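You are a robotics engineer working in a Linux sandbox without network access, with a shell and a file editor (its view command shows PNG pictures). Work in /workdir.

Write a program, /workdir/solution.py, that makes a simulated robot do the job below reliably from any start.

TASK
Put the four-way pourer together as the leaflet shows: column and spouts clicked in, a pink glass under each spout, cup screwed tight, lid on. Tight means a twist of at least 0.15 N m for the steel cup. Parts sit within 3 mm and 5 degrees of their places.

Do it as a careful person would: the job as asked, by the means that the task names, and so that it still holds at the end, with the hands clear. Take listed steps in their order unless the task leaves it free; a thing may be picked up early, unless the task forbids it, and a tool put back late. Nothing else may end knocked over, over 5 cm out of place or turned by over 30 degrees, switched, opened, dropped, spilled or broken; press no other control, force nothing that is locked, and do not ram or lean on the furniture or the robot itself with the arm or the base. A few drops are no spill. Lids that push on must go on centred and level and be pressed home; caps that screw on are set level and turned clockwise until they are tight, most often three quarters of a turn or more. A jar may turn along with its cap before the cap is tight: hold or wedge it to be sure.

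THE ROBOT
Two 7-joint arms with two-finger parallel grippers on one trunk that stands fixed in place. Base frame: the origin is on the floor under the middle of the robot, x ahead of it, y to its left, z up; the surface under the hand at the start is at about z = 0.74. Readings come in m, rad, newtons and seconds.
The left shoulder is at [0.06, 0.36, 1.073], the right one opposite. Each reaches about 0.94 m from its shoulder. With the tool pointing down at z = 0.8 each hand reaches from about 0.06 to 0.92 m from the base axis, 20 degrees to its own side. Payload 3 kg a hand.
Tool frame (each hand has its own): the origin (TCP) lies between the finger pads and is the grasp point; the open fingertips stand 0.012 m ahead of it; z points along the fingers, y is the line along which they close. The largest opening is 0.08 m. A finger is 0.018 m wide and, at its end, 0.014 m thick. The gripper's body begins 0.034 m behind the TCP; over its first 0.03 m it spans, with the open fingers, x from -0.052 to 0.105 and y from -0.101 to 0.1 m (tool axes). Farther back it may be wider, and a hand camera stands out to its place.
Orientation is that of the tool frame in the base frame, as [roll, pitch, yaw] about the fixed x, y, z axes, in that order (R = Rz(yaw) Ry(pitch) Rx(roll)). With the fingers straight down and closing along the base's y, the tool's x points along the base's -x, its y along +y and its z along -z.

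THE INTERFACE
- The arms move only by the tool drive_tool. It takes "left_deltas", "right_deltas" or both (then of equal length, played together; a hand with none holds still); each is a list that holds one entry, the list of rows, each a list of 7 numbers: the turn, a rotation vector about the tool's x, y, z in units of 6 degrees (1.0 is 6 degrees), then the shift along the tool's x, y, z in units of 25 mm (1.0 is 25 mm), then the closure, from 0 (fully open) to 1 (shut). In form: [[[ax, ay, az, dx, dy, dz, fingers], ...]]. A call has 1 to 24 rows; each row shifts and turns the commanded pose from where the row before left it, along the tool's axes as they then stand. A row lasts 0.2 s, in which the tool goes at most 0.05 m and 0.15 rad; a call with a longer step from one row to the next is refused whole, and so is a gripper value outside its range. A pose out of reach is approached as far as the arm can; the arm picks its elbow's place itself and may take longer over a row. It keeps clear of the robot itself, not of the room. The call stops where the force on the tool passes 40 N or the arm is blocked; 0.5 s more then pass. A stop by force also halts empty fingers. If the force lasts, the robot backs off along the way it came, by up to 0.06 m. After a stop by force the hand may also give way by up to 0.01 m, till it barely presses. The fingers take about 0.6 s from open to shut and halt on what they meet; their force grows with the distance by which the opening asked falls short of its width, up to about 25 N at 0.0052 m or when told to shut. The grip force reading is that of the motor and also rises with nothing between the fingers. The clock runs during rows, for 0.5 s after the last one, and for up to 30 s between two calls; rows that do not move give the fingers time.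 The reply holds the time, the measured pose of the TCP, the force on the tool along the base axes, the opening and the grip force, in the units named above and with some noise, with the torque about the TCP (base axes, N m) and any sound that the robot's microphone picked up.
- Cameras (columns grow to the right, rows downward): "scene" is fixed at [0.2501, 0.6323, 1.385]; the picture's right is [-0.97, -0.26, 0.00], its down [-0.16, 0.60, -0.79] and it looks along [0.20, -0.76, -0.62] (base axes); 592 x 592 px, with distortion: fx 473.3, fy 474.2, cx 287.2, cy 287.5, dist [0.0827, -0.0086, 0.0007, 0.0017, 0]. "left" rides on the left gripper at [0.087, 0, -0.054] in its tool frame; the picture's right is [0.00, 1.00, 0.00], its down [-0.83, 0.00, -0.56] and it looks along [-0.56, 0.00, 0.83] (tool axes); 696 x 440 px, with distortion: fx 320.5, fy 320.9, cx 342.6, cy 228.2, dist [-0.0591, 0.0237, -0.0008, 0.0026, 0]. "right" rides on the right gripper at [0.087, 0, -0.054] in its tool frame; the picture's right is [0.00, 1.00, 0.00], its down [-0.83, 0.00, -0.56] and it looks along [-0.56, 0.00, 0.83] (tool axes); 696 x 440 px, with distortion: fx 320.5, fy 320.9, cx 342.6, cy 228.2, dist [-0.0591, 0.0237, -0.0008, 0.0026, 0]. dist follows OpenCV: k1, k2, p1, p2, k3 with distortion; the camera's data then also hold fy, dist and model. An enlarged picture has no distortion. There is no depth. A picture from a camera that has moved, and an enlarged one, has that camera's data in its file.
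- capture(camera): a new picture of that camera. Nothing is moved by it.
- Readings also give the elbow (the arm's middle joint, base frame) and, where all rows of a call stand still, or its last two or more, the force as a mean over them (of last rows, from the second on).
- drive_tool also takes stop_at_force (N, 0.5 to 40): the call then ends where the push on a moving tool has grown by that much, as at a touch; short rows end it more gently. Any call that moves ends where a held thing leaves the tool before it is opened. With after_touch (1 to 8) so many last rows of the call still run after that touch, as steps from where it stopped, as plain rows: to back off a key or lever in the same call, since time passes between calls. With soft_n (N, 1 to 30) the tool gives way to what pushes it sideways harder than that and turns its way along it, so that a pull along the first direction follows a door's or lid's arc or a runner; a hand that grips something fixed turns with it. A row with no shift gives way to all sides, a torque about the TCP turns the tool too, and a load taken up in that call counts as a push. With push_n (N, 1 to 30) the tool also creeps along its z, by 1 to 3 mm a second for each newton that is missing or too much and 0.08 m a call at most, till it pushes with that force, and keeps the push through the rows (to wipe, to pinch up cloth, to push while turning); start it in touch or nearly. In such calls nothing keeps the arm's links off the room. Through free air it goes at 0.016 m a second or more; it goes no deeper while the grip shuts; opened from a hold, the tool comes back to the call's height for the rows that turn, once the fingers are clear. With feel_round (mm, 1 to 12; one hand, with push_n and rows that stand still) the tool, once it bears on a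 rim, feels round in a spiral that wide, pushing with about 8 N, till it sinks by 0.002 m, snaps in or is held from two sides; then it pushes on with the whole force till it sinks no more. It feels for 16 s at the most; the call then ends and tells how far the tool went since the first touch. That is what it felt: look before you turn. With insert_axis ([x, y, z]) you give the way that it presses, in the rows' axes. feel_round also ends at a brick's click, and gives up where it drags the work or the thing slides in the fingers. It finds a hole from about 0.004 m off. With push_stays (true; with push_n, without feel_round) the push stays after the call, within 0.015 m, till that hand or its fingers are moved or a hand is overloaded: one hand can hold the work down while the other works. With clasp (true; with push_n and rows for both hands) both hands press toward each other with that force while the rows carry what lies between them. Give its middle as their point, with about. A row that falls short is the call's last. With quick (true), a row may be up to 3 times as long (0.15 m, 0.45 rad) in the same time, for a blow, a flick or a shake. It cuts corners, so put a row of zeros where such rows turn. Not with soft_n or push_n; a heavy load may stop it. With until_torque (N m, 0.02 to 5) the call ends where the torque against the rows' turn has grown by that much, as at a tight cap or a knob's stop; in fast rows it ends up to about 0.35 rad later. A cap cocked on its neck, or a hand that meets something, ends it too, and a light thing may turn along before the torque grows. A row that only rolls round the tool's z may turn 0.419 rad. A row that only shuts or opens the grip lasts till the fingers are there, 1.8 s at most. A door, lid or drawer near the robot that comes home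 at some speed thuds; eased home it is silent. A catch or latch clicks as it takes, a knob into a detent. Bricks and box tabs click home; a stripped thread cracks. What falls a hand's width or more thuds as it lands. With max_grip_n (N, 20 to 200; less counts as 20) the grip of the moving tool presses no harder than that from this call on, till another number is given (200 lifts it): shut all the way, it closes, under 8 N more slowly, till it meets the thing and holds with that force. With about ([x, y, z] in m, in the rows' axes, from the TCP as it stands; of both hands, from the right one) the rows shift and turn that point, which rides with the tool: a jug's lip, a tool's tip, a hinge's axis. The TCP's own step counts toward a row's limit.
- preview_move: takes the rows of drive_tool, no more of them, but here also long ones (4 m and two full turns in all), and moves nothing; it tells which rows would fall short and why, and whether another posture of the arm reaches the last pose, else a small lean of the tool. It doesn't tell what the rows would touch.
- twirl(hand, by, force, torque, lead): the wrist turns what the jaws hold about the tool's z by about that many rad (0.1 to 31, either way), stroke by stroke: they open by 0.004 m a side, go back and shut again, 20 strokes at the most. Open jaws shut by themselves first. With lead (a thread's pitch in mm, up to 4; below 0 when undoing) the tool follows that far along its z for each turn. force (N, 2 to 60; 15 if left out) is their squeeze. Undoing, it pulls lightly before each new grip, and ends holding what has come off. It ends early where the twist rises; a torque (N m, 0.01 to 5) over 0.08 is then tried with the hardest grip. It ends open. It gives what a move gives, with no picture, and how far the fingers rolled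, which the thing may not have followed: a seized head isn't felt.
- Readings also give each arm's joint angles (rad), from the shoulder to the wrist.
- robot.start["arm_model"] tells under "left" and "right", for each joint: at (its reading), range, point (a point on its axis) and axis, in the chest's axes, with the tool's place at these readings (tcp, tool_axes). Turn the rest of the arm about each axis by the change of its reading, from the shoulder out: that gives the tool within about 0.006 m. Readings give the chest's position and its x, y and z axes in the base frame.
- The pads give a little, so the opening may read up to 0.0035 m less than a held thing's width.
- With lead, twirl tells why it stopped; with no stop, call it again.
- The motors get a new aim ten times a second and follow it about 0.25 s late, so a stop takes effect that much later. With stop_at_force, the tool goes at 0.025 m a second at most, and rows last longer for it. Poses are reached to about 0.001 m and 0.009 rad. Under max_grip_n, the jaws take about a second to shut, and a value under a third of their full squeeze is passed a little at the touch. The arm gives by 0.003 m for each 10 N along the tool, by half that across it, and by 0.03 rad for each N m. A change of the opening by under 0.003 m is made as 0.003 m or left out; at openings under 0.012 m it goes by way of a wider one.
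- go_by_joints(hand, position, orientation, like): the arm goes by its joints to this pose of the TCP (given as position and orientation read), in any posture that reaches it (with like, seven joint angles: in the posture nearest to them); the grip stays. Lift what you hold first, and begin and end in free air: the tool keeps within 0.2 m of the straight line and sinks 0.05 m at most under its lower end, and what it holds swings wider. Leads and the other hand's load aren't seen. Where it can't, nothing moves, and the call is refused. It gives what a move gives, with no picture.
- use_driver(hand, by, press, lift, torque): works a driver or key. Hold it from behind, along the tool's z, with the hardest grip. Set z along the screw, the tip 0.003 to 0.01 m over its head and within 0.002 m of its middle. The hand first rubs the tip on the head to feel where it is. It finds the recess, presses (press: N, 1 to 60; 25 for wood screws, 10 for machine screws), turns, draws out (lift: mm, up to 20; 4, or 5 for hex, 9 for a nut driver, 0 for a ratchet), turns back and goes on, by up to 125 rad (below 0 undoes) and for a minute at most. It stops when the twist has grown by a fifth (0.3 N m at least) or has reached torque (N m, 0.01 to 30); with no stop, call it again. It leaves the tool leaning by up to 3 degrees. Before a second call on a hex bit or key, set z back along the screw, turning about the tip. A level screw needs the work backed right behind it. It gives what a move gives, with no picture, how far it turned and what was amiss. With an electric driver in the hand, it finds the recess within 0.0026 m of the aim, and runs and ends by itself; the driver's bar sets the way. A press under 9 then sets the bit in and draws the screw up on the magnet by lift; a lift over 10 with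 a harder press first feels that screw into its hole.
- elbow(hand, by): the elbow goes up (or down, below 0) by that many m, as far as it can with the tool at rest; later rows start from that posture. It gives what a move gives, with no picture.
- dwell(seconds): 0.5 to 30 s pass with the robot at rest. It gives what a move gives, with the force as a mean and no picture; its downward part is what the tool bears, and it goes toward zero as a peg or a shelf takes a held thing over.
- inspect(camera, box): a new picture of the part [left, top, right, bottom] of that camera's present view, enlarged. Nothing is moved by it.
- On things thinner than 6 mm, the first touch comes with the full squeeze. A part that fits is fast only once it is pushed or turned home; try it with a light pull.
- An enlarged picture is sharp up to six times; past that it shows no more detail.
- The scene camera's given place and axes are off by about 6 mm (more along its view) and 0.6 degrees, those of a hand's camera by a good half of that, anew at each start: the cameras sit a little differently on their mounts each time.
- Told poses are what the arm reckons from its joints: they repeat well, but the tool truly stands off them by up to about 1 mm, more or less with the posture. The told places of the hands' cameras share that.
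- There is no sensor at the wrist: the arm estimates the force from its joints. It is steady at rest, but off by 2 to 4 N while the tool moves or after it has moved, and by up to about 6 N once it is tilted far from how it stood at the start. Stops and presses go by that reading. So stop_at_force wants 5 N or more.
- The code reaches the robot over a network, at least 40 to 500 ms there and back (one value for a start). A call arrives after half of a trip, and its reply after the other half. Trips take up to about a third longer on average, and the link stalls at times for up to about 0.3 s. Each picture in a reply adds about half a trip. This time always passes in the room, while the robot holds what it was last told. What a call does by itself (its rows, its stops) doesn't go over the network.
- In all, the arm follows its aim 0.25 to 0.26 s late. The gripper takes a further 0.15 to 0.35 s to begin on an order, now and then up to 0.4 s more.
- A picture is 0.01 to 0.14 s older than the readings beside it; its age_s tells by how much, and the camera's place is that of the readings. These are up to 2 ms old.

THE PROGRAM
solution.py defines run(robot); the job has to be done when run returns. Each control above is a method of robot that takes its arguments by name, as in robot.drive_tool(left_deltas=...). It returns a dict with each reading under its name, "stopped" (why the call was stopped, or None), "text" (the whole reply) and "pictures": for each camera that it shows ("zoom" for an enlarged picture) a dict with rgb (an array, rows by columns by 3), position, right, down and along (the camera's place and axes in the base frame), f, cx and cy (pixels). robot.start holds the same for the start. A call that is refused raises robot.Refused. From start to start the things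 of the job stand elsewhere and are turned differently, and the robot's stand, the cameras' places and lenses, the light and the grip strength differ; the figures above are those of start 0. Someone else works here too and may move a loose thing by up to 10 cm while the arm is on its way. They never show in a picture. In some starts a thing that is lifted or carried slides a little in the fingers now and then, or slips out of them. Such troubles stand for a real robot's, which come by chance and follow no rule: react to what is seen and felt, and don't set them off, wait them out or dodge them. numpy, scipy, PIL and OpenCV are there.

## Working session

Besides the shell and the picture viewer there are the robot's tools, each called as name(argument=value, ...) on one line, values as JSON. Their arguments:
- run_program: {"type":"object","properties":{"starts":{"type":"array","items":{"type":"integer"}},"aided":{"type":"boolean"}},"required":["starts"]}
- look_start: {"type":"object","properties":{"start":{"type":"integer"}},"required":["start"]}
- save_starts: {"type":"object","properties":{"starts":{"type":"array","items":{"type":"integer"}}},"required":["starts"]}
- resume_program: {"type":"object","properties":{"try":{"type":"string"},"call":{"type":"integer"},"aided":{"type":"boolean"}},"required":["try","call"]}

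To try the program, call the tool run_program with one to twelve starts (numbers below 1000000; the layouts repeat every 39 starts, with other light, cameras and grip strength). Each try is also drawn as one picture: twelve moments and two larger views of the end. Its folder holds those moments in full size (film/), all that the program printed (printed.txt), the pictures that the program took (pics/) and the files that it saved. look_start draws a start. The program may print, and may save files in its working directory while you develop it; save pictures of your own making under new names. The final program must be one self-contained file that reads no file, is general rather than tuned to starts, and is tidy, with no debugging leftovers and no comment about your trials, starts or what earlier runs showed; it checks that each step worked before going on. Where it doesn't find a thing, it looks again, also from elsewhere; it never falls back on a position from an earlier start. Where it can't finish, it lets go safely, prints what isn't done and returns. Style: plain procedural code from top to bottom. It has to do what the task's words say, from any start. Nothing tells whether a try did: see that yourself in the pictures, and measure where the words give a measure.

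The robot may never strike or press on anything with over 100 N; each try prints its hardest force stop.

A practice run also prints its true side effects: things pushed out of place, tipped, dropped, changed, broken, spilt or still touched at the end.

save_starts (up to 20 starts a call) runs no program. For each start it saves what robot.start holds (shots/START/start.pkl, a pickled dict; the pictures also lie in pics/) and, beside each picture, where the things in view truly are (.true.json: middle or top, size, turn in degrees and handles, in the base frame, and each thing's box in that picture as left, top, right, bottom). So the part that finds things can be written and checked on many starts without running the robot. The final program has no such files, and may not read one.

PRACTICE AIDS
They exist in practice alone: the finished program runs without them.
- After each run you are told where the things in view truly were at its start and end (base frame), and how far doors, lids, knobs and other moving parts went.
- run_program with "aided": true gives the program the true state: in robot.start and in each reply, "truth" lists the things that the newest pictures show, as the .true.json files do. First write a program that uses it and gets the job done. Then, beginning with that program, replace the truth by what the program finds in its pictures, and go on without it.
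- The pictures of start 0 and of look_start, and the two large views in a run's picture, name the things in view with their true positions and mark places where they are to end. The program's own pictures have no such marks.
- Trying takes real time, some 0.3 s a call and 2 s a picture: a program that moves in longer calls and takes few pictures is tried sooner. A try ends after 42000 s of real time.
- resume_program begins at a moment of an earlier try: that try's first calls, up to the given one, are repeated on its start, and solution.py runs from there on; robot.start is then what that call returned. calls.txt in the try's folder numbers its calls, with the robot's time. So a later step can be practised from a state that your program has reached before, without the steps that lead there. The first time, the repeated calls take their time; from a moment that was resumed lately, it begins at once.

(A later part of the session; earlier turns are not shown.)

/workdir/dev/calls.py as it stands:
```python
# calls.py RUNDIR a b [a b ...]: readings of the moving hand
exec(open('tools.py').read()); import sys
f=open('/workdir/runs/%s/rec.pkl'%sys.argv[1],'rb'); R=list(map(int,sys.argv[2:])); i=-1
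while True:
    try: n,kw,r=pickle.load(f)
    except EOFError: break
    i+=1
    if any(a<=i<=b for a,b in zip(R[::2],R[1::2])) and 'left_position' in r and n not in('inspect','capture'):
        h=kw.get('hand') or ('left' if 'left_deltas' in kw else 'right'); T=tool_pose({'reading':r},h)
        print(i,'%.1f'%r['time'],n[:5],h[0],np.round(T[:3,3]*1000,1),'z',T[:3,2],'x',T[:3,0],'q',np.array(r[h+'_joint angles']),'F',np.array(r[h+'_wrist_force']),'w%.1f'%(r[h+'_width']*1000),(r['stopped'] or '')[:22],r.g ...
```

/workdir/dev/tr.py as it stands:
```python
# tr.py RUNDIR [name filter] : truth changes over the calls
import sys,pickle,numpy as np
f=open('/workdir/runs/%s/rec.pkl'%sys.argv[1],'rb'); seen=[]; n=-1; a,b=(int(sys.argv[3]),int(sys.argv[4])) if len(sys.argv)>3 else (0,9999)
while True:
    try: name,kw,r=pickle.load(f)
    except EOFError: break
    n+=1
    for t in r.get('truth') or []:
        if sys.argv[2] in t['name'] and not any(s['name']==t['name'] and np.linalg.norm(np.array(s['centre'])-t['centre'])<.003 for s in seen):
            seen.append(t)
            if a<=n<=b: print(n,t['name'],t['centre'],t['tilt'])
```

View /workdir/dev/m.png

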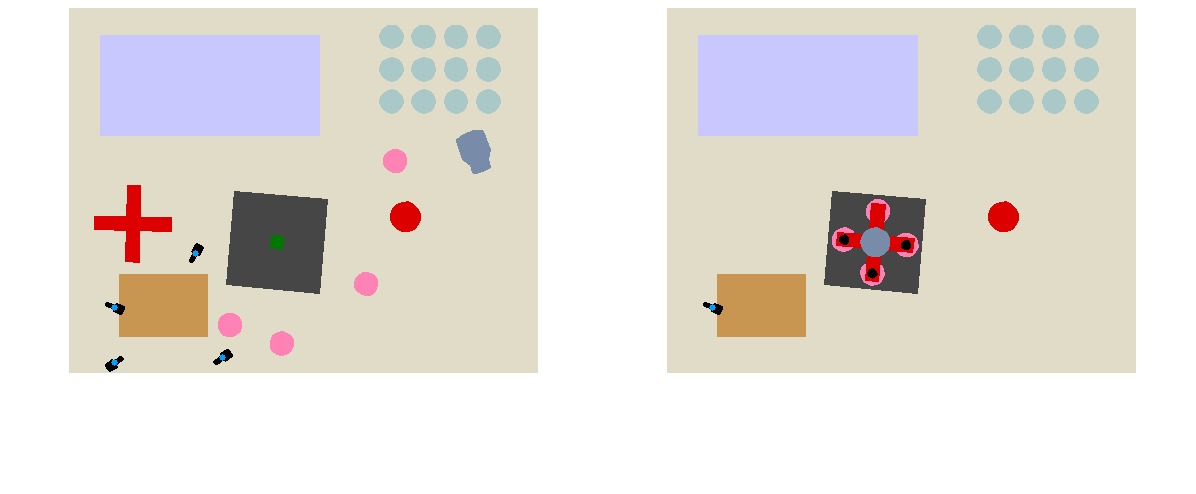

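run_program(starts=[93,100,101,102,103,104,105,106,107,109,110,111], aided=true)

```text
start 93: the program ran to its end; ended at 969 s after 528 calls; force stops 0; side effects: none; picture: runs/034_start93/film.png
truly, at the start (base frame, m): pourer foot middle [0.638, -0.202, 0.761], turned -87.0 degrees; red cross piece middle [0.662, 0.122, 0.746], turned -6.0 degrees; pink shot glass middle [0.386, -0.42, 0.772], turned -20.0 degrees; pink shot glass middle [0.427, -0.22, 0.772], turned -106.0 degrees; pink shot glass middle [0.397, -0.507, 0.772], turned 7.0 degrees; pink shot glass middle [0.54, -0.54, 0.772], turned 111.0 degrees; red lid middle [0.702, -0.39, 0.754], turned -121.0 degrees; square column middle [0.493, 0.086, 0.801], turned -90.0 degrees; spout middle [0.483, -0.134, 0.749], turned 156.0 degrees; spout middle [0.406, -0.084, 0.749], turned -170.0 degrees; spout middle [0.591, -0.071, 0.749], turned -150.0 degrees; spout middle [0.708, -0.052, 0.749], turned -169.0 degrees; steel cup middle [0.638, -0.501, 0.768], turned -80.0 degrees; pourer leaflet middle [0.898, -0.08, 0.873], turned -87.0 degrees
truly, at the end (base frame, m): pourer foot middle [0.638, -0.202, 0.761], turned -87.0 degrees; red cross piece middle [0.638, -0.202, 0.856], turned 3.0 degrees; pink shot glass middle [0.58, -0.206, 0.786], turned -174.0 degrees; pink shot glass middle [0.641, -0.262, 0.786], turned -148.0 degrees; pink shot glass middle [0.698, -0.199, 0.786], turned 76.0 degrees; pink shot glass middle [0.635, -0.142, 0.786], turned -43.0 degrees; red lid middle [0.639, -0.202, 0.938], turned -73.0 degrees; square column middle [0.638, -0.202, 0.818], turned -177.0 degrees; spout middle [0.635, -0.142, 0.861], turned -28.0 degrees; spout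 middle [0.641, -0.262, 0.861], turned -78.0 degrees; spout middle [0.698, -0.199, 0.861], turned 167.0 degrees; spout middle [0.578, -0.205, 0.861], turned -64.0 degrees; steel cup middle [0.638, -0.202, 0.897], turned -167.0 degrees
Trouble: the spout wasn't between the fingers
Trouble: the spout slipped out of the fingers
The pourer is done.

start 100: the program ran to its end; ended at 969 s after 490 calls; force stops 0; side effects: none; picture: runs/034_start100/film.png
truly, at the start (base frame, m): pourer foot middle [0.482, -0.044, 0.761], turned 155.0 degrees; red cross piece middle [0.654, 0.229, 0.746], turned -119.0 degrees; pink shot glass middle [0.454, -0.221, 0.772], turned -138.0 degrees; pink shot glass middle [0.757, -0.254, 0.772], turned 28.0 degrees; pink shot glass middle [0.577, -0.231, 0.772], turned -10.0 degrees; pink shot glass middle [0.523, -0.464, 0.772], turned 132.0 degrees; red lid middle [0.485, -0.351, 0.754], turned -70.0 degrees; square column middle [0.493, 0.186, 0.801], turned -90.0 degrees; spout middle [0.711, -0.079, 0.749], turned 28.0 degrees; spout middle [0.493, 0.328, 0.749], turned 64.0 degrees; spout middle [0.352, 0.244, 0.749], turned 132.0 degrees; spout middle [0.659, 0.014, 0.749], turned 19.0 degrees; steel cup middle [0.69, -0.427, 0.768], turned 111.0 degrees; shot glass middle [0.853, -0.378, 0.772], turned 164.0 degrees; shot glass middle [0.853, -0.316, 0.772], turned 127.0 degrees
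truly, at the end (base frame, m): pourer foot middle [0.482, -0.043, 0.761], turned 155.0 degrees; red cross piece middle [0.482, -0.043, 0.856], turned -116.0 degrees; pink shot glass middle [0.428, -0.018, 0.786], turned -28.0 degrees; pink shot glass middle [0.455, -0.098, 0.786], turned 92.0 degrees; pink shot glass middle [0.507, 0.011, 0.786], turned 99.0 degrees; pink shot glass middle [0.534, -0.069, 0.786], turned 39.0 degrees; red lid middle [0.482, -0.043, 0.938], turned -27.0 degrees; square column middle [0.482, -0.043, 0.818], turned -115.0 degrees; spout middle [0.536, -0.069, 0.861], turned 5.0 degrees; spout middle [0.508, 0.011, 0.861], turned 123.0 degrees; spout middle [0.456, -0.097, 0.861], turned -106.0 degrees; spout middle [0.428, -0.017, 0.861], turned 167.0 degrees; steel cup middle [0.482, -0.043, 0.897], turned 108.0 degrees
Trouble: the spout isn't where it was
The pourer is done.

start 101: the program ran to its end; ended at 1041 s after 484 calls; force stops 0; side effects: none; picture: runs/034_start101/film.png
truly, at the start (base frame, m): pourer foot middle [0.583, -0.184, 0.761], turned -90.0 degrees; red cross piece middle [0.624, 0.122, 0.746], turned -7.0 degrees; pink shot glass middle [0.435, -0.351, 0.772], turned 169.0 degrees; pink shot glass middle [0.431, -0.491, 0.772], turned -110.0 degrees; pink shot glass middle [0.719, -0.059, 0.772], turned 33.0 degrees; pink shot glass middle [0.615, -0.396, 0.772], turned 174.0 degrees; red lid middle [0.731, -0.439, 0.754], turned -94.0 degrees; square column middle [0.493, 0.086, 0.801], turned -90.0 degrees; spout middle [0.741, 0.05, 0.749], turned 97.0 degrees; spout middle [0.444, -0.134, 0.749], turned 91.0 degrees; spout middle [0.57, -0.04, 0.749], turned -180.0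 degrees; spout middle [0.65, -0.053, 0.749], turned 171.0 degrees; steel cup middle [0.713, -0.355, 0.768], turned -19.0 degrees
truly, at the end (base frame, m): pourer foot middle [0.583, -0.185, 0.761], turned -90.0 degrees; red cross piece middle [0.583, -0.184, 0.856], turned -90.0 degrees; pink shot glass middle [0.584, -0.244, 0.786], turned 101.0 degrees; pink shot glass middle [0.642, -0.185, 0.786], turned -64.0 degrees; pink shot glass middle [0.583, -0.124, 0.786], turned 123.0 degrees; pink shot glass middle [0.522, -0.185, 0.786], turned -52.0 degrees; red lid middle [0.583, -0.185, 0.938], turned -71.0 degrees; square column middle [0.583, -0.185, 0.818], turned -90.0 degrees; spout middle [0.583, -0.244, 0.861], turned -76.0 degrees; spout middle [0.583, -0.124, 0.861], turned 10.0 degrees; spout middle [0.523, -0.184, 0.861], turned 167.0 degrees; spout middle [0.643, -0.184, 0.861], turned -77.0 degrees; steel cup middle [0.583, -0.185, 0.897], turned -160.0 degrees
The pourer is done.

start 102: the program ran to its end; ended at 1024 s after 548 calls; force stops 0; side effects: none; picture: runs/034_start102/film.png
truly, at the start (base frame, m): pourer foot middle [0.685, -0.112, 0.761], turned -85.0 degrees; red cross piece middle [0.762, 0.123, 0.746], turned 84.0 degrees; pink shot glass middle [0.816, -0.426, 0.772], turned 59.0 degrees; pink shot glass middle [0.496, -0.093, 0.772], turned -4.0 degrees; pink shot glass middle [0.634, -0.37, 0.772], turned -85.0 degrees; pink shot glass middle [0.563, -0.318, 0.772], turned 78.0 degrees; red lid middle [0.796, -0.323, 0.754], turned 23.0 degrees; square column middle [0.593, 0.186, 0.801], turned -90.0 degrees; spout middle [0.609, 0.058, 0.749], turned 104.0 degrees; spout middle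 [0.486, 0.313, 0.749], turned 72.0 degrees; spout middle [0.612, 0.293, 0.749], turned 39.0 degrees; spout middle [0.678, 0.265, 0.749], turned -150.0 degrees; steel cup middle [0.467, -0.212, 0.768], turned 168.0 degrees
truly, at the end (base frame, m): pourer foot middle [0.684, -0.112, 0.761], turned -86.0 degrees; red cross piece middle [0.684, -0.112, 0.856], turned 95.0 degrees; pink shot glass middle [0.625, -0.117, 0.786], turned 85.0 degrees; pink shot glass middle [0.681, -0.053, 0.786], turned -91.0 degrees; pink shot glass middle [0.69, -0.172, 0.786], turned -97.0 degrees; pink shot glass middle [0.744, -0.108, 0.786], turned 104.0 degrees; red lid middle [0.685, -0.112, 0.938], turned 28.0 degrees; square column middle [0.684, -0.112, 0.818], turned -175.0 degrees; spout middle [0.689, -0.172, 0.861], turned -125.0 degrees; spout middle [0.679, -0.053, 0.861], turned 104.0 degrees; spout middle [0.744, -0.107, 0.861], turned 130.0 degrees; spout middle [0.625, -0.117, 0.861], turned 132.0 degrees; steel cup middle [0.684, -0.112, 0.897], turned -45.0 degrees
Trouble: the spout isn't where it was
Trouble: the spout slipped out of the fingers
Trouble: not found: spout
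Trouble: the glass slipped out of the fingers
The pourer is done.

start 103: the program ran to its end; ended at 1001 s after 487 calls; force stops 0; side effects: none; picture: runs/034_start103/film.png
truly, at the start (base frame, m): pourer foot middle [0.541, -0.139, 0.761], turned -83.0 degrees; red cross piece middle [0.66, 0.092, 0.746], turned 0.0 degrees; pink shot glass middle [0.648, -0.305, 0.772], turned 126.0 degrees; pink shot glass middle [0.529, -0.351, 0.772], turned -143.0 degrees; pink shot glass middle [0.636, -0.377, 0.772], turned 0.0 degrees; pink shot glass middle [0.438, -0.309, 0.772], turned 127.0 degrees; red lid middle [0.726, -0.502, 0.754], turned -106.0 degrees; square column middle [0.543, 0.136, 0.801], turned -90.0 degrees; spout middle [0.587, 0.207, 0.749], turned -6.0 degrees; spout middle [0.585, 0.273, 0.749], turned 147.0 degrees; spout middle [0.436, 0.241, 0.749], turned 174.0 degrees; spout middle [0.525, 0.014, 0.749], turned 122.0 degrees; steel cup middle [0.793, -0.389, 0.768], turned 46.0 degrees; pourer leaflet middle [0.884, 0.023, 0.873], turned -99.0 degrees
truly, at the end (base frame, m): pourer foot middle [0.541, -0.139, 0.761], turned -83.0 degrees; red cross piece middle [0.541, -0.138, 0.856], turned -83.0 degrees; pink shot glass middle [0.481, -0.147, 0.786], turned -162.0 degrees; pink shot glass middle [0.533, -0.079, 0.786], turned -25.0 degrees; pink shot glass middle [0.601, -0.131, 0.786], turned 97.0 degrees; pink shot glass middle [0.549, -0.198, 0.786], turned 44.0 degrees; red lid middle [0.541, -0.139, 0.938], turned -51.0 degrees; square column middle [0.541, -0.139, 0.818], turned -83.0 degrees; spout middle [0.533, -0.079, 0.861], turned -52.0 degrees; spout middle [0.481, -0.146, 0.861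], turned 178.0 degrees; spout middle [0.6, -0.131, 0.861], turned -47.0 degrees; spout middle [0.548, -0.198, 0.861], turned 0.0 degrees; steel cup middle [0.541, -0.139, 0.897], turned 141.0 degrees
Trouble: the glass isn't where it was
The pourer is done.

start 104: the program ran to its end; ended at 971 s after 470 calls; force stops 0; side effects: none; picture: runs/034_start104/film.png
truly, at the start (base frame, m): pourer foot middle [0.666, -0.059, 0.761], turned 89.0 degrees; red cross piece middle [0.671, 0.248, 0.746], turned -173.0 degrees; pink shot glass middle [0.517, -0.194, 0.772], turned 94.0 degrees; pink shot glass middle [0.766, -0.402, 0.772], turned 131.0 degrees; pink shot glass middle [0.727, -0.303, 0.772], turned 47.0 degrees; pink shot glass middle [0.484, -0.294, 0.772], turned -16.0 degrees; red lid middle [0.575, -0.357, 0.754], turned -151.0 degrees; square column middle [0.543, 0.186, 0.801], turned -90.0 degrees; spout middle [0.412, 0.24, 0.749], turned 67.0 degrees; spout middle [0.42, 0.315, 0.749], turned 54.0 degrees; spout middle [0.414, 0.06, 0.749], turned 171.0 degrees; spout middle [0.582, 0.117, 0.749], turned -166.0 degrees; steel cup middle [0.642, -0.24, 0.768], turned 97.0 degrees; pourer leaflet middle [0.919, 0.058, 0.873], turned -89.0 degrees
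truly, at the end (base frame, m): pourer foot middle [0.665, -0.059, 0.761], turned 89.0 degrees; red cross piece middle [0.665, -0.059, 0.856], turned 179.0 degrees; pink shot glass middle [0.666, 0.001, 0.786], turned 140.0 degrees; pink shot glass middle [0.605, -0.057, 0.786], turned 18.0 degrees; pink shot glass middle [0.665, -0.118, 0.786], turned 24.0 degrees; pink shot glass middle [0.726, -0.059, 0.786], turned -84.0 degrees; red lid middle [0.665, -0.058, 0.938], turned -126.0 degrees; square column middle [0.665, -0.059, 0.818], turned 179.0 degrees; spout middle [0.665, -0.119, 0.861], turned 59.0 degrees; spout middle [0.605, -0.058, 0.861], turned -149.0 degrees; spout middle [0.725, -0.059, 0.861], turned -167.0 degrees; spout middle [0.666, 0.001, 0.861], turned 97.0 degrees; steel cup middle [0.665, -0.059, 0.897], turned 59.0 degrees
The pourer is done.

start 105: the program ran to its end; ended at 950 s after 468 calls; force stops 0; side effects: none; picture: runs/034_start105/film.png
truly, at the start (base frame, m): pourer foot middle [0.634, -0.033, 0.761], turned 85.0 degrees; red cross piece middle [0.67, 0.244, 0.746], turned -91.0 degrees; pink shot glass middle [0.475, 0.058, 0.772], turned -8.0 degrees; pink shot glass middle [0.79, -0.26, 0.772], turned 10.0 degrees; pink shot glass middle [0.554, -0.204, 0.772], turned -115.0 degrees; pink shot glass middle [0.439, -0.042, 0.772], turned 154.0 degrees; red lid middle [0.683, -0.28, 0.754], turned -145.0 degrees; square column middle [0.543, 0.186, 0.801], turned -90.0 degrees; spout middle [0.509, 0.28, 0.749], turned -100.0 degrees; spout middle [0.402, 0.279, 0.749], turned 176.0 degrees; spout middle [0.612, 0.125, 0.749], turned 129.0 degrees; spout middle [0.412, 0.072, 0.749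], turned -161.0 degrees; steel cup middle [0.806, -0.415, 0.768], turned 1.0 degrees
truly, at the end (base frame, m): pourer foot middle [0.633, -0.033, 0.761], turned 85.0 degrees; red cross piece middle [0.633, -0.033, 0.856], turned -95.0 degrees; pink shot glass middle [0.639, 0.027, 0.786], turned 9.0 degrees; pink shot glass middle [0.628, -0.092, 0.786], turned 49.0 degrees; pink shot glass middle [0.573, -0.027, 0.786], turned -8.0 degrees; pink shot glass middle [0.695, -0.037, 0.786], turned 126.0 degrees; red lid middle [0.634, -0.033, 0.938], turned -124.0 degrees; square column middle [0.633, -0.033, 0.818], turned -95.0 degrees; spout middle [0.693, -0.039, 0.861], turned -25.0 degrees; spout middle [0.574, -0.028, 0.861], turned -64.0 degrees; spout middle [0.639, 0.026, 0.861], turned 27.0 degrees; spout middle [0.628, -0.093, 0.861], turned 32.0 degrees; steel cup middle [0.633, -0.033, 0.897], turned 38.0 degrees
The pourer is done.

start 106: the program ran to its end; ended at 891 s after 505 calls; force stops 0; side effects: none; picture: runs/034_start106/film.png
truly, at the start (base frame, m): pourer foot middle [0.621, -0.205, 0.761], turned -176.0 degrees; red cross piece middle [0.637, 0.059, 0.746], turned 2.0 degrees; pink shot glass middle [0.479, -0.084, 0.772], turned -98.0 degrees; pink shot glass middle [0.48, -0.373, 0.772], turned -50.0 degrees; pink shot glass middle [0.455, -0.277, 0.772], turned 128.0 degrees; pink shot glass middle [0.607, -0.384, 0.772], turned 95.0 degrees; red lid middle [0.488, -0.491, 0.754], turned 150.0 degrees; square column middle [0.493, 0.136, 0.801], turned -90.0 degrees; spout middle [0.376, 0.165, 0.749], turned -128.0 degrees; spout middle [0.559, 0.196, 0.749], turned 1.0 degrees; spout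 middle [0.395, -0.045, 0.749], turned 110.0 degrees; spout middle [0.727, -0.053, 0.749], turned -101.0 degrees; steel cup middle [0.376, -0.151, 0.768], turned -144.0 degrees
truly, at the end (base frame, m): pourer foot middle [0.62, -0.205, 0.761], turned -176.0 degrees; red cross piece middle [0.62, -0.205, 0.856], turned -86.0 degrees; pink shot glass middle [0.68, -0.2, 0.786], turned -72.0 degrees; pink shot glass middle [0.616, -0.145, 0.786], turned 111.0 degrees; pink shot glass middle [0.56, -0.21, 0.786], turned 154.0 degrees; pink shot glass middle [0.624, -0.266, 0.786], turned 77.0 degrees; red lid middle [0.62, -0.205, 0.938], turned 47.0 degrees; square column middle [0.62, -0.205, 0.818], turned -176.0 degrees; spout middle [0.616, -0.145, 0.861], turned 172.0 degrees; spout middle [0.68, -0.201, 0.861], turned -140.0 degrees; spout middle [0.56, -0.209, 0.861], turned 156.0 degrees; spout middle [0.624, -0.265, 0.861], turned -118.0 degrees; steel cup middle [0.62, -0.205, 0.897], turned 137.0 degrees
Trouble: the spout isn't where it was
The pourer is done.

start 107: the program ran to its end; ended at 942 s after 460 calls; force stops 0; side effects: none; picture: runs/034_start107/film.png
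truly, at the start (base frame, m): pourer foot middle [0.637, -0.007, 0.761], turned 93.0 degrees; red cross piece middle [0.673, 0.232, 0.746], turned -84.0 degrees; pink shot glass middle [0.655, -0.32, 0.772], turned -89.0 degrees; pink shot glass middle [0.479, -0.25, 0.772], turned 87.0 degrees; pink shot glass middle [0.584, -0.352, 0.772], turned 92.0 degrees; pink shot glass middle [0.559, -0.482, 0.772], turned -127.0 degrees; red lid middle [0.655, -0.469, 0.754], turned 80.0 degrees; square column middle [0.543, 0.186, 0.801], turned -90.0 degrees; spout middle [0.459, -0.142, 0.749], turned 108.0 degrees; spout middle [0.477, 0.008, 0.749], turned 163.0 degrees; spout middle [0.428, 0.224, 0.749], turned 133.0 degrees; spout middle [0.472, -0.062, 0.749], turned -147.0 degrees; steel cup middle [0.589, -0.233, 0.768], turned 35.0 degrees
truly, at the end (base frame, m): pourer foot middle [0.637, -0.007, 0.761], turned 94.0 degrees; red cross piece middle [0.637, -0.007, 0.856], turned -85.0 degrees; pink shot glass middle [0.577, -0.01, 0.786], turned -19.0 degrees; pink shot glass middle [0.696, -0.001, 0.786], turned 135.0 degrees; pink shot glass middle [0.632, 0.052, 0.786], turned 162.0 degrees; pink shot glass middle [0.641, -0.065, 0.786], turned 35.0 degrees; red lid middle [0.637, -0.007, 0.938], turned -139.0 degrees; square column middle [0.637, -0.007, 0.818], turned -86.0 degrees; spout middle [0.697, -0.001, 0.861], turned 87.0 degrees; spout middle [0.631, 0.053, 0.861], turned -76.0 degrees; spout middle [0.642, -0.066, 0.861], turned 126.0 degrees; spout middle [0.577, -0.012, 0.861], turned 173.0 degrees; steel cup middle [0.637, -0.007, 0.897], turned 41.0 degrees
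The pourer is done.

start 109: the program ran to its end; ended at 955 s after 517 calls; force stops 0; side effects: none; picture: runs/034_start109/film.png
truly, at the start (base frame, m): pourer foot middle [0.506, -0.081, 0.761], turned 91.0 degrees; red cross piece middle [0.595, 0.19, 0.746], turned -123.0 degrees; pink shot glass middle [0.334, -0.326, 0.772], turned 66.0 degrees; pink shot glass middle [0.381, -0.419, 0.772], turned 22.0 degrees; pink shot glass middle [0.703, -0.353, 0.772], turned 36.0 degrees; pink shot glass middle [0.364, -0.164, 0.772], turned -114.0 degrees; red lid middle [0.65, -0.461, 0.754], turned 79.0 degrees; square column middle [0.443, 0.136, 0.801], turned -90.0 degrees; spout middle [0.377, 0.018, 0.749], turned 77.0 degrees; spout middle [0.372, -0.092, 0.749], turned -174.0 degrees; spout middle [0.635, -0.049, 0.749], turned 62.0 degrees; spout middle [0.415, 0.269, 0.749], turned 113.0 degrees; steel cup middle [0.527, -0.288, 0.768], turned 96.0 degrees; pourer leaflet middle [0.816, -0.027, 0.873], turned -92.0 degrees
truly, at the end (base frame, m): pourer foot middle [0.506, -0.081, 0.761], turned 91.0 degrees; red cross piece middle [0.506, -0.08, 0.856], turned -179.0 degrees; pink shot glass middle [0.566, -0.08, 0.786], turned 21.0 degrees; pink shot glass middle [0.505, -0.02, 0.786], turned 135.0 degrees; pink shot glass middle [0.446, -0.081, 0.786], turned -166.0 degrees; pink shot glass middle [0.507, -0.141, 0.786], turned 157.0 degrees; red lid middle [0.506, -0.081, 0.938], turned 171.0 degrees; square column middle [0.506, -0.081, 0.818], turned -179.0 degrees; spout middle [0.446, -0.081, 0.861], turned 109.0 degrees; spout middle [0.566, -0.08, 0.861], turned -77.0 degrees; spout middle [0.505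, -0.02, 0.861], turned -121.0 degrees; spout middle [0.506, -0.14, 0.861], turned -8.0 degrees; steel cup middle [0.506, -0.081, 0.897], turned -107.0 degrees
Trouble: the spout slipped out of the fingers
The pourer is done.

start 110: the program ran to its end; ended at 974 s after 490 calls; force stops 0; side effects: none; picture: runs/034_start110/film.png
truly, at the start (base frame, m): pourer foot middle [0.473, -0.156, 0.761], turned -180.0 degrees; red cross piece middle [0.566, 0.178, 0.746], turned 179.0 degrees; pink shot glass middle [0.66, -0.314, 0.772], turned -71.0 degrees; pink shot glass middle [0.374, -0.4, 0.772], turned -166.0 degrees; pink shot glass middle [0.322, -0.042, 0.772], turned 10.0 degrees; pink shot glass middle [0.478, -0.397, 0.772], turned 49.0 degrees; red lid middle [0.581, -0.432, 0.754], turned 178.0 degrees; square column middle [0.393, 0.136, 0.801], turned -90.0 degrees; spout middle [0.385, -0.004, 0.749], turned 103.0 degrees; spout middle [0.298, 0.261, 0.749], turned 122.0 degrees; spout middle [0.256, 0.11, 0.749], turned 99.0 degrees; spout middle [0.391, 0.234, 0.749], turned 87.0 degrees; steel cup middle [0.297, -0.234, 0.768], turned -128.0 degrees; pourer leaflet middle [0.784, 0.059, 0.873], turned -98.0 degrees; shot glass middle [0.753, -0.49, 0.772], turned -159.0 degrees; shot glass middle [0.753, -0.428, 0.772], turned 164.0 degrees
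truly, at the end (base frame, m): pourer foot middle [0.474, -0.155, 0.761], turned -180.0 degrees; red cross piece middle [0.474, -0.155, 0.856], turned -179.0 degrees; pink shot glass middle [0.475, -0.215, 0.786], turned 65.0 degrees; pink shot glass middle [0.473, -0.096, 0.786], turned -29.0 degrees; pink shot glass middle [0.535, -0.156, 0.786], turned 54.0 degrees; pink shot glass middle [0.414, -0.156, 0.786], turned -154.0 degrees; red lid middle [0.473, -0.155, 0.938], turned -157.0 degrees; square column middle [0.474, -0.155, 0.818], turned -180.0 degrees; spout middle [0.473, -0.095, 0.861], turned 139.0 degrees; spout middle [0.475, -0.215, 0.861], turned 145.0 degrees; spout middle [0.414, -0.156, 0.861], turned 60.0 degrees; spout middle [0.534, -0.154, 0.861], turned 121.0 degrees; steel cup middle [0.474, -0.155, 0.897], turned -62.0 degrees
The pourer is done.

start 111: the program ran to its end; ended at 1032 s after 509 calls; force stops 0; side effects: none; picture: runs/034_start111/film.png
truly, at the start (base frame, m): pourer foot middle [0.565, -0.044, 0.761], turned 100.0 degrees; red cross piece middle [0.608, 0.192, 0.746], turned -15.0 degrees; pink shot glass middle [0.693, -0.387, 0.772], turned -49.0 degrees; pink shot glass middle [0.394, 0.053, 0.772], turned 87.0 degrees; pink shot glass middle [0.291, -0.06, 0.772], turned 110.0 degrees; pink shot glass middle [0.358, -0.323, 0.772], turned -107.0 degrees; red lid middle [0.513, -0.225, 0.754], turned 51.0 degrees; square column middle [0.443, 0.186, 0.801], turned -90.0 degrees; spout middle [0.415, 0.293, 0.749], turned 56.0 degrees; spout middle [0.484, 0.207, 0.749], turned 10.0 degrees; spout middle [0.336, 0.314, 0.749], turned -30.0 degrees; spout middle [0.322, 0.086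, 0.749], turned 114.0 degrees; steel cup middle [0.401, -0.021, 0.768], turned 94.0 degrees; shot glass middle [0.803, -0.254, 0.772], turned 90.0 degrees; shot glass middle [0.803, -0.316, 0.772], turned 127.0 degrees; pourer leaflet middle [0.838, 0.048, 0.873], turned -90.0 degrees
truly, at the end (base frame, m): pourer foot middle [0.566, -0.044, 0.761], turned 100.0 degrees; red cross piece middle [0.608, 0.192, 0.746], turned -15.0 degrees; pink shot glass middle [0.506, -0.054, 0.786], turned -175.0 degrees; pink shot glass middle [0.626, -0.034, 0.786], turned -16.0 degrees; pink shot glass middle [0.181, -0.077, 0.066], turned -177.0 degrees; pink shot glass middle [0.555, 0.016, 0.786], turned 15.0 degrees; red lid middle [0.513, -0.225, 0.754], turned 51.0 degrees; square column middle [0.566, -0.044, 0.818], turned -170.0 degrees; spout middle [0.379, 0.255, 0.765], turned 58.0 degrees; spout middle [0.379, 0.118, 0.765], turned 46.0 degrees; steel cup middle [0.382, -0.173, 0.775], turned 39.0 degrees
Trouble: not found: glass
Trouble: the spout slipped out of the fingers
Trouble: the glass slipped out of the fingers
Trouble: not found: glass
Trouble: not found: glass
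Trouble: not found: glass
Trouble: not found: glass
Trouble: not found: glass
Trouble: not found: glass
Trouble: not found: glass
Trouble: not found: glass
Not done, still to be fitted: glass, cross, cup, spout, lid
```

```bash
cd /workdir/dev && wc -l src/* && python slips.py 034
```

```text
   21 src/00_head.py
   64 src/10_frames.py
  126 src/20_shapes.py
   86 src/25_things.py
  174 src/30_arms.py
  136 src/35_moves.py
  170 src/40_edges.py
  136 src/45_look.py
  138 src/50_find.py
   46 src/52_places.py
  166 src/55_stock.py
  174 src/60_plan.py
  148 src/70_handle.py
   70 src/80_job.py
 1655 total
034_start102 spout lean 91 drive 8s after lift w26 +0.0s [-36, -1, -10] | +1.2s [-53, 10, -10]
034_start102 glass lean 0 drive 25s after lift w35 +0.0s [-19, 59, -83]
034_start109 spout lean 60 go_by 3s after lift w0 +0.0s [-28, -23, -117]
034_start111 spout lean 91 go_by 5s after lift w0 +0.0s [122, -59, -180] | +1.2s [125, -80, -191]
034_start111 glass lean 30 drive 31s after lift w23 +0.0s [-110, -23, -771] | +1.2s [-110, -17, -775]
034_start93 spout lean 45 go_by 3s after lift w0 +0.0s [17, 40, -74]
```

```bash
cd /workdir/dev && cat ../runs/034_start111/printed.txt | tail -30; wc -l ../runs/034_start111/log.txt; ./L 034_start111 'glass' 220 | head -80
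```

```text
Trouble: not found: glass
Trouble: the spout slipped out of the fingers
Trouble: the glass slipped out of the fingers
Trouble: not found: glass
Trouble: not found: glass
Trouble: not found: glass
Trouble: not found: glass
Trouble: not found: glass
Trouble: not found: glass
Trouble: not found: glass
Trouble: not found: glass
Not done, still to be fitted: glass, cross, cup, spout, lid
437 ../runs/034_start111/log.txt
== 034_start111
[52 107] search glass 0 [122, 109, 107, 102, 103, 101, 106, 96, 99, 102, 99, 92, 82, 75, 80, 42, 39, 45, 38, 34, 33, 41, 36]
[63 131] search glass 86 [36, 36, 23, 34, 25, 35]
[63 131] search glass 180 [58, 26, 28, 23, 23, 24, 22, 19]
[65 137] examine glass [0.3 -0.06 0.77] [0. 0. -0.19 -4.54 2.04 0.] [0.26] ERR [4.5 -0.7 0.2] tilt 180/0 
[65 137] search glass 0 [39, 41, 36, 43, 35, 39, 25, 30, 26, 28, 24, 26, 26, 23, 20, 26, 23, 18, 23, 21]
[65 137] search glass 86 [50, 49, 48, 49, 46, 43, 46]
[65 137] search glass 180 [66, 52, 45, 43, 45, 38, 40, 35, 32, 33, 27, 30, 27, 28]
[65 137] search glass 0 [34, 25, 27, 20, 22, 16, 21, 19, 24, 23, 21, 20, 21]
[65 137] search glass 86 [69, 66, 59, 48]
[65 137] search glass 180 [42, 43, 44, 38, 37, 37, 34, 33, 31, 31]
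[65 137] TROUBLE not found: glass
[79 167] glimpse glass None 0.6
[79 167] glimpse glass None 0.505
[79 167] glimpse glass None 0.524
[82 175] search glass 0 [106, 92, 94, 91, 98, 89, 95, 88, 88, 90, 80, 87, 85, 39, 40, 40, 40, 45, 40]
[150 299] glimpse glass None 0.578
[150 299] glimpse glass None 0.552
[150 299] glimpse glass None 0.485
[157 314] glimpse glass None 0.423
[312 599] PICK glass right 4.854 lean 30 tilt 30 0.044 [0.36 -0.32 0.77] to foot
[317 608] examine glass [0.36 -0.32 0.77] [0. 0. 0.31 -1.93 0.31 0.] [0.73] ERR [-1.1 -0.5 0.2] tilt 0/0 
[322 617] PUT glass foot tilt 30 [0.55 0.01 0.75]
[331 630] examine glass [0.56 0.01 0.79] [0. 0. 0.49 -0.31 0.85 0.] [0.72] ERR [0.1 -0.7 -0.6] tilt 0/0 
[331 630] PICK glass right 4.445 lean 0 tilt 0 0.044 [0.4 0.05 0.77] to foot
[336 637] examine glass [0.4 0.05 0.77] [0. 0. 0.74 -0.57 -0.71 0.] [0.73] ERR [0.5 -1.2 0.2] tilt 0/0 
[341 646] PUT glass foot tilt 0 [0.62 -0.03 0.75]
[346 652] refit glass 0.574 [0.16 -0.54 0. -0.39 0.19 0.51] 0.619
[351 660] examine glass [0.62 -0.03 0.79] [0. 0. 0.59 0.29 -0.3 0.] [0.77] ERR [-1.2 -0.6 -0.3] tilt 0/0 
[351 660] PICK glass right 4.536 lean 0 tilt 0 0.044 [0.69 -0.39 0.77] to foot
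[356 667] examine glass [0.69 -0.39 0.77] [0. 0. 1.33 -2.82 -0.19 0.] [0.79] ERR [-1.1 -0.3 0.2] tilt 0/0 
[361 675] PUT glass foot tilt 0 [0.51 -0.05 0.75]
[370 690] examine glass [0.51 -0.05 0.79] [0. 0. 0.35 0.11 -0.6 0.] [0.71] ERR [0.1 -1.1 -0.7] tilt 0/0 
[370 690] PICK glass right 4.772 lean 30 tilt 30 0.044 [0.29 -0.06 0.77] to foot
[375 697] examine glass [0.29 -0.06 0.77] [0. 0. -1.17 -0.13 0.12 0.] [0.46] ERR [0.3 0.1 0.2] tilt 0/0 
[380 706] TROUBLE the glass slipped out of the fingers
[398 744] glimpse glass foot 0.517
[398 744] glimpse glass foot 0.487
[398 744] glimpse glass foot 0.486
[398 744] glimpse glass foot 0.081
[398 744] search glass 0 [101, 106, 107, 101, 99, 94, 99, 97, 95, 95, 91, 81, 42, 33, 28, 36, 27, 27]
[398 744] search glass 86 [34, 40, 31, 27, 31, 28, 34]
[398 744] search glass 180 [14, 24, 21, 17]
[398 744] search glass 0 [50, 30, 25, 30, 31, 26, 26, 28, 23, 21, 30, 27, 23, 23, 21]
[398 744] search glass 86 [46, 49, 47, 40, 43]
[398 744] search glass 180 [48, 35, 34, 32, 37, 27, 30, 31, 27, 28, 30, 32, 34, 33]
[398 744] search glass 0 [35, 28, 24, 21, 20, 21, 24, 24, 26, 23, 19, 18, 20, 24, 20, 17, 21, 21, 17, 15, 19]
[398 744] search glass 86 [76, 74, 69, 63, 63]
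[398 744] search glass 180 [66, 60, 51, 40, 34, 39, 30, 28]
[398 744] TROUBLE not found: glass
[414 782] glimpse glass foot 0.548
[414 782] glimpse glass foot 0.524
[414 782] glimpse glass foot 0.504
[414 782] glimpse glass foot 0.109
[414 782] search glass 0 [101, 89, 100, 93, 91, 86, 81, 87, 82, 85, 79, 78, 39, 39, 37, 33, 35, 31, 30]
[414 782] search glass 86 [46, 36, 35, 45, 38, 46, 36, 24, 26]
[414 782] search glass 180 [22, 24, 23, 17, 18, 27, 25]
[414 782] search glass 0 [47, 44, 34, 34, 29, 32, 36, 30, 28, 27, 28, 26, 23]
[414 782] search glass 86 [71, 50, 53, 56, 44, 44, 42]
[414 782] search glass 180 [71, 49, 32, 39, 32, 35, 32, 44, 29, 36, 26, 28, 18, 38, 28]
[414 782] search glass 0 [29, 25, 27, 21, 22, 21, 20, 18]
[414 782] search glass 86 [56, 51, 49, 51, 43, 42]
[414 782] search glass 180 [45, 41, 40, 37, 35, 32, 38, 28, 30]
[414 782] TROUBLE not found: glass
[430 825] glimpse glass foot 0.526
[430 825] glimpse glass foot 0.465
[430 825] glimpse glass foot 0.469
[430 825] glimpse glass foot 0.062
[430 825] search glass 0 [111, 102, 97, 98, 95, 98, 95, 101, 97, 83, 87, 89, 36, 35, 32, 33, 33, 36, 34]
[430 825] search glass 86 [36, 28, 37, 36, 25, 26, 27, 25]
[430 825] search glass 180 [27, 29, 23, 21, 15]
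[430 825] search glass 0 [35, 34, 34, 27, 21, 24, 28, 26, 21, 23, 18, 17, 17, 22, 20, 23, 17, 17, 16]
[430 825] search glass 86 [48, 43, 41, 42, 35, 36, 37, 44]
[430 825] search glass 180 [38, 38, 36, 36, 37, 30, 28, 28, 34, 31, 28, 33, 23, 23, 23]
[430 825] search glass 0 [37, 37, 23, 22, 22, 22, 30, 25, 21, 22, 20, 22, 23, 22, 19, 21]
[430 825] search glass 86 [57, 62, 61, 55]
[430 825] search glass 180 [46, 47, 43, 42, 36, 36, 37, 33, 42, 30, 30, 26, 29, 19]
[430 825] TROUBLE not found: glass
[446 861] glimpse glass foot 0.522
[446 861] glimpse glass foot 0.494
```

```bash
cd /workdir/dev && python calls.py ../runs/034_start111 688 708; python tr.py ../runs/034_start111 glass 688 708 | head -40; sed -n '/\[370 690\]/,/\[380 706\]/p' ../runs/034_start111/log.txt | cut -c1-220
```

```text
[370 690] examine glass [ 0.51 -0.05  0.79] [ 0.    0.    0.35  0.11 -0.6   0.  ] [0.71] ERR [ 0.1 -1.1 -0.7] tilt 0/0 
[370 690] --- cpu 86
[370 690] PICK glass right 4.772 lean 30 tilt 30 0.044 [ 0.29 -0.06  0.77] to foot
[375 697] examine glass [ 0.29 -0.06  0.77] [ 0.    0.   -1.17 -0.13  0.12  0.  ] [0.46] ERR [0.3 0.1 0.2] tilt 0/0 
[380 706]    > drive_tool heard: thud | stopped in row 5 (right hand): the held thing left the tool; the commanded pose is now the measured one
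```

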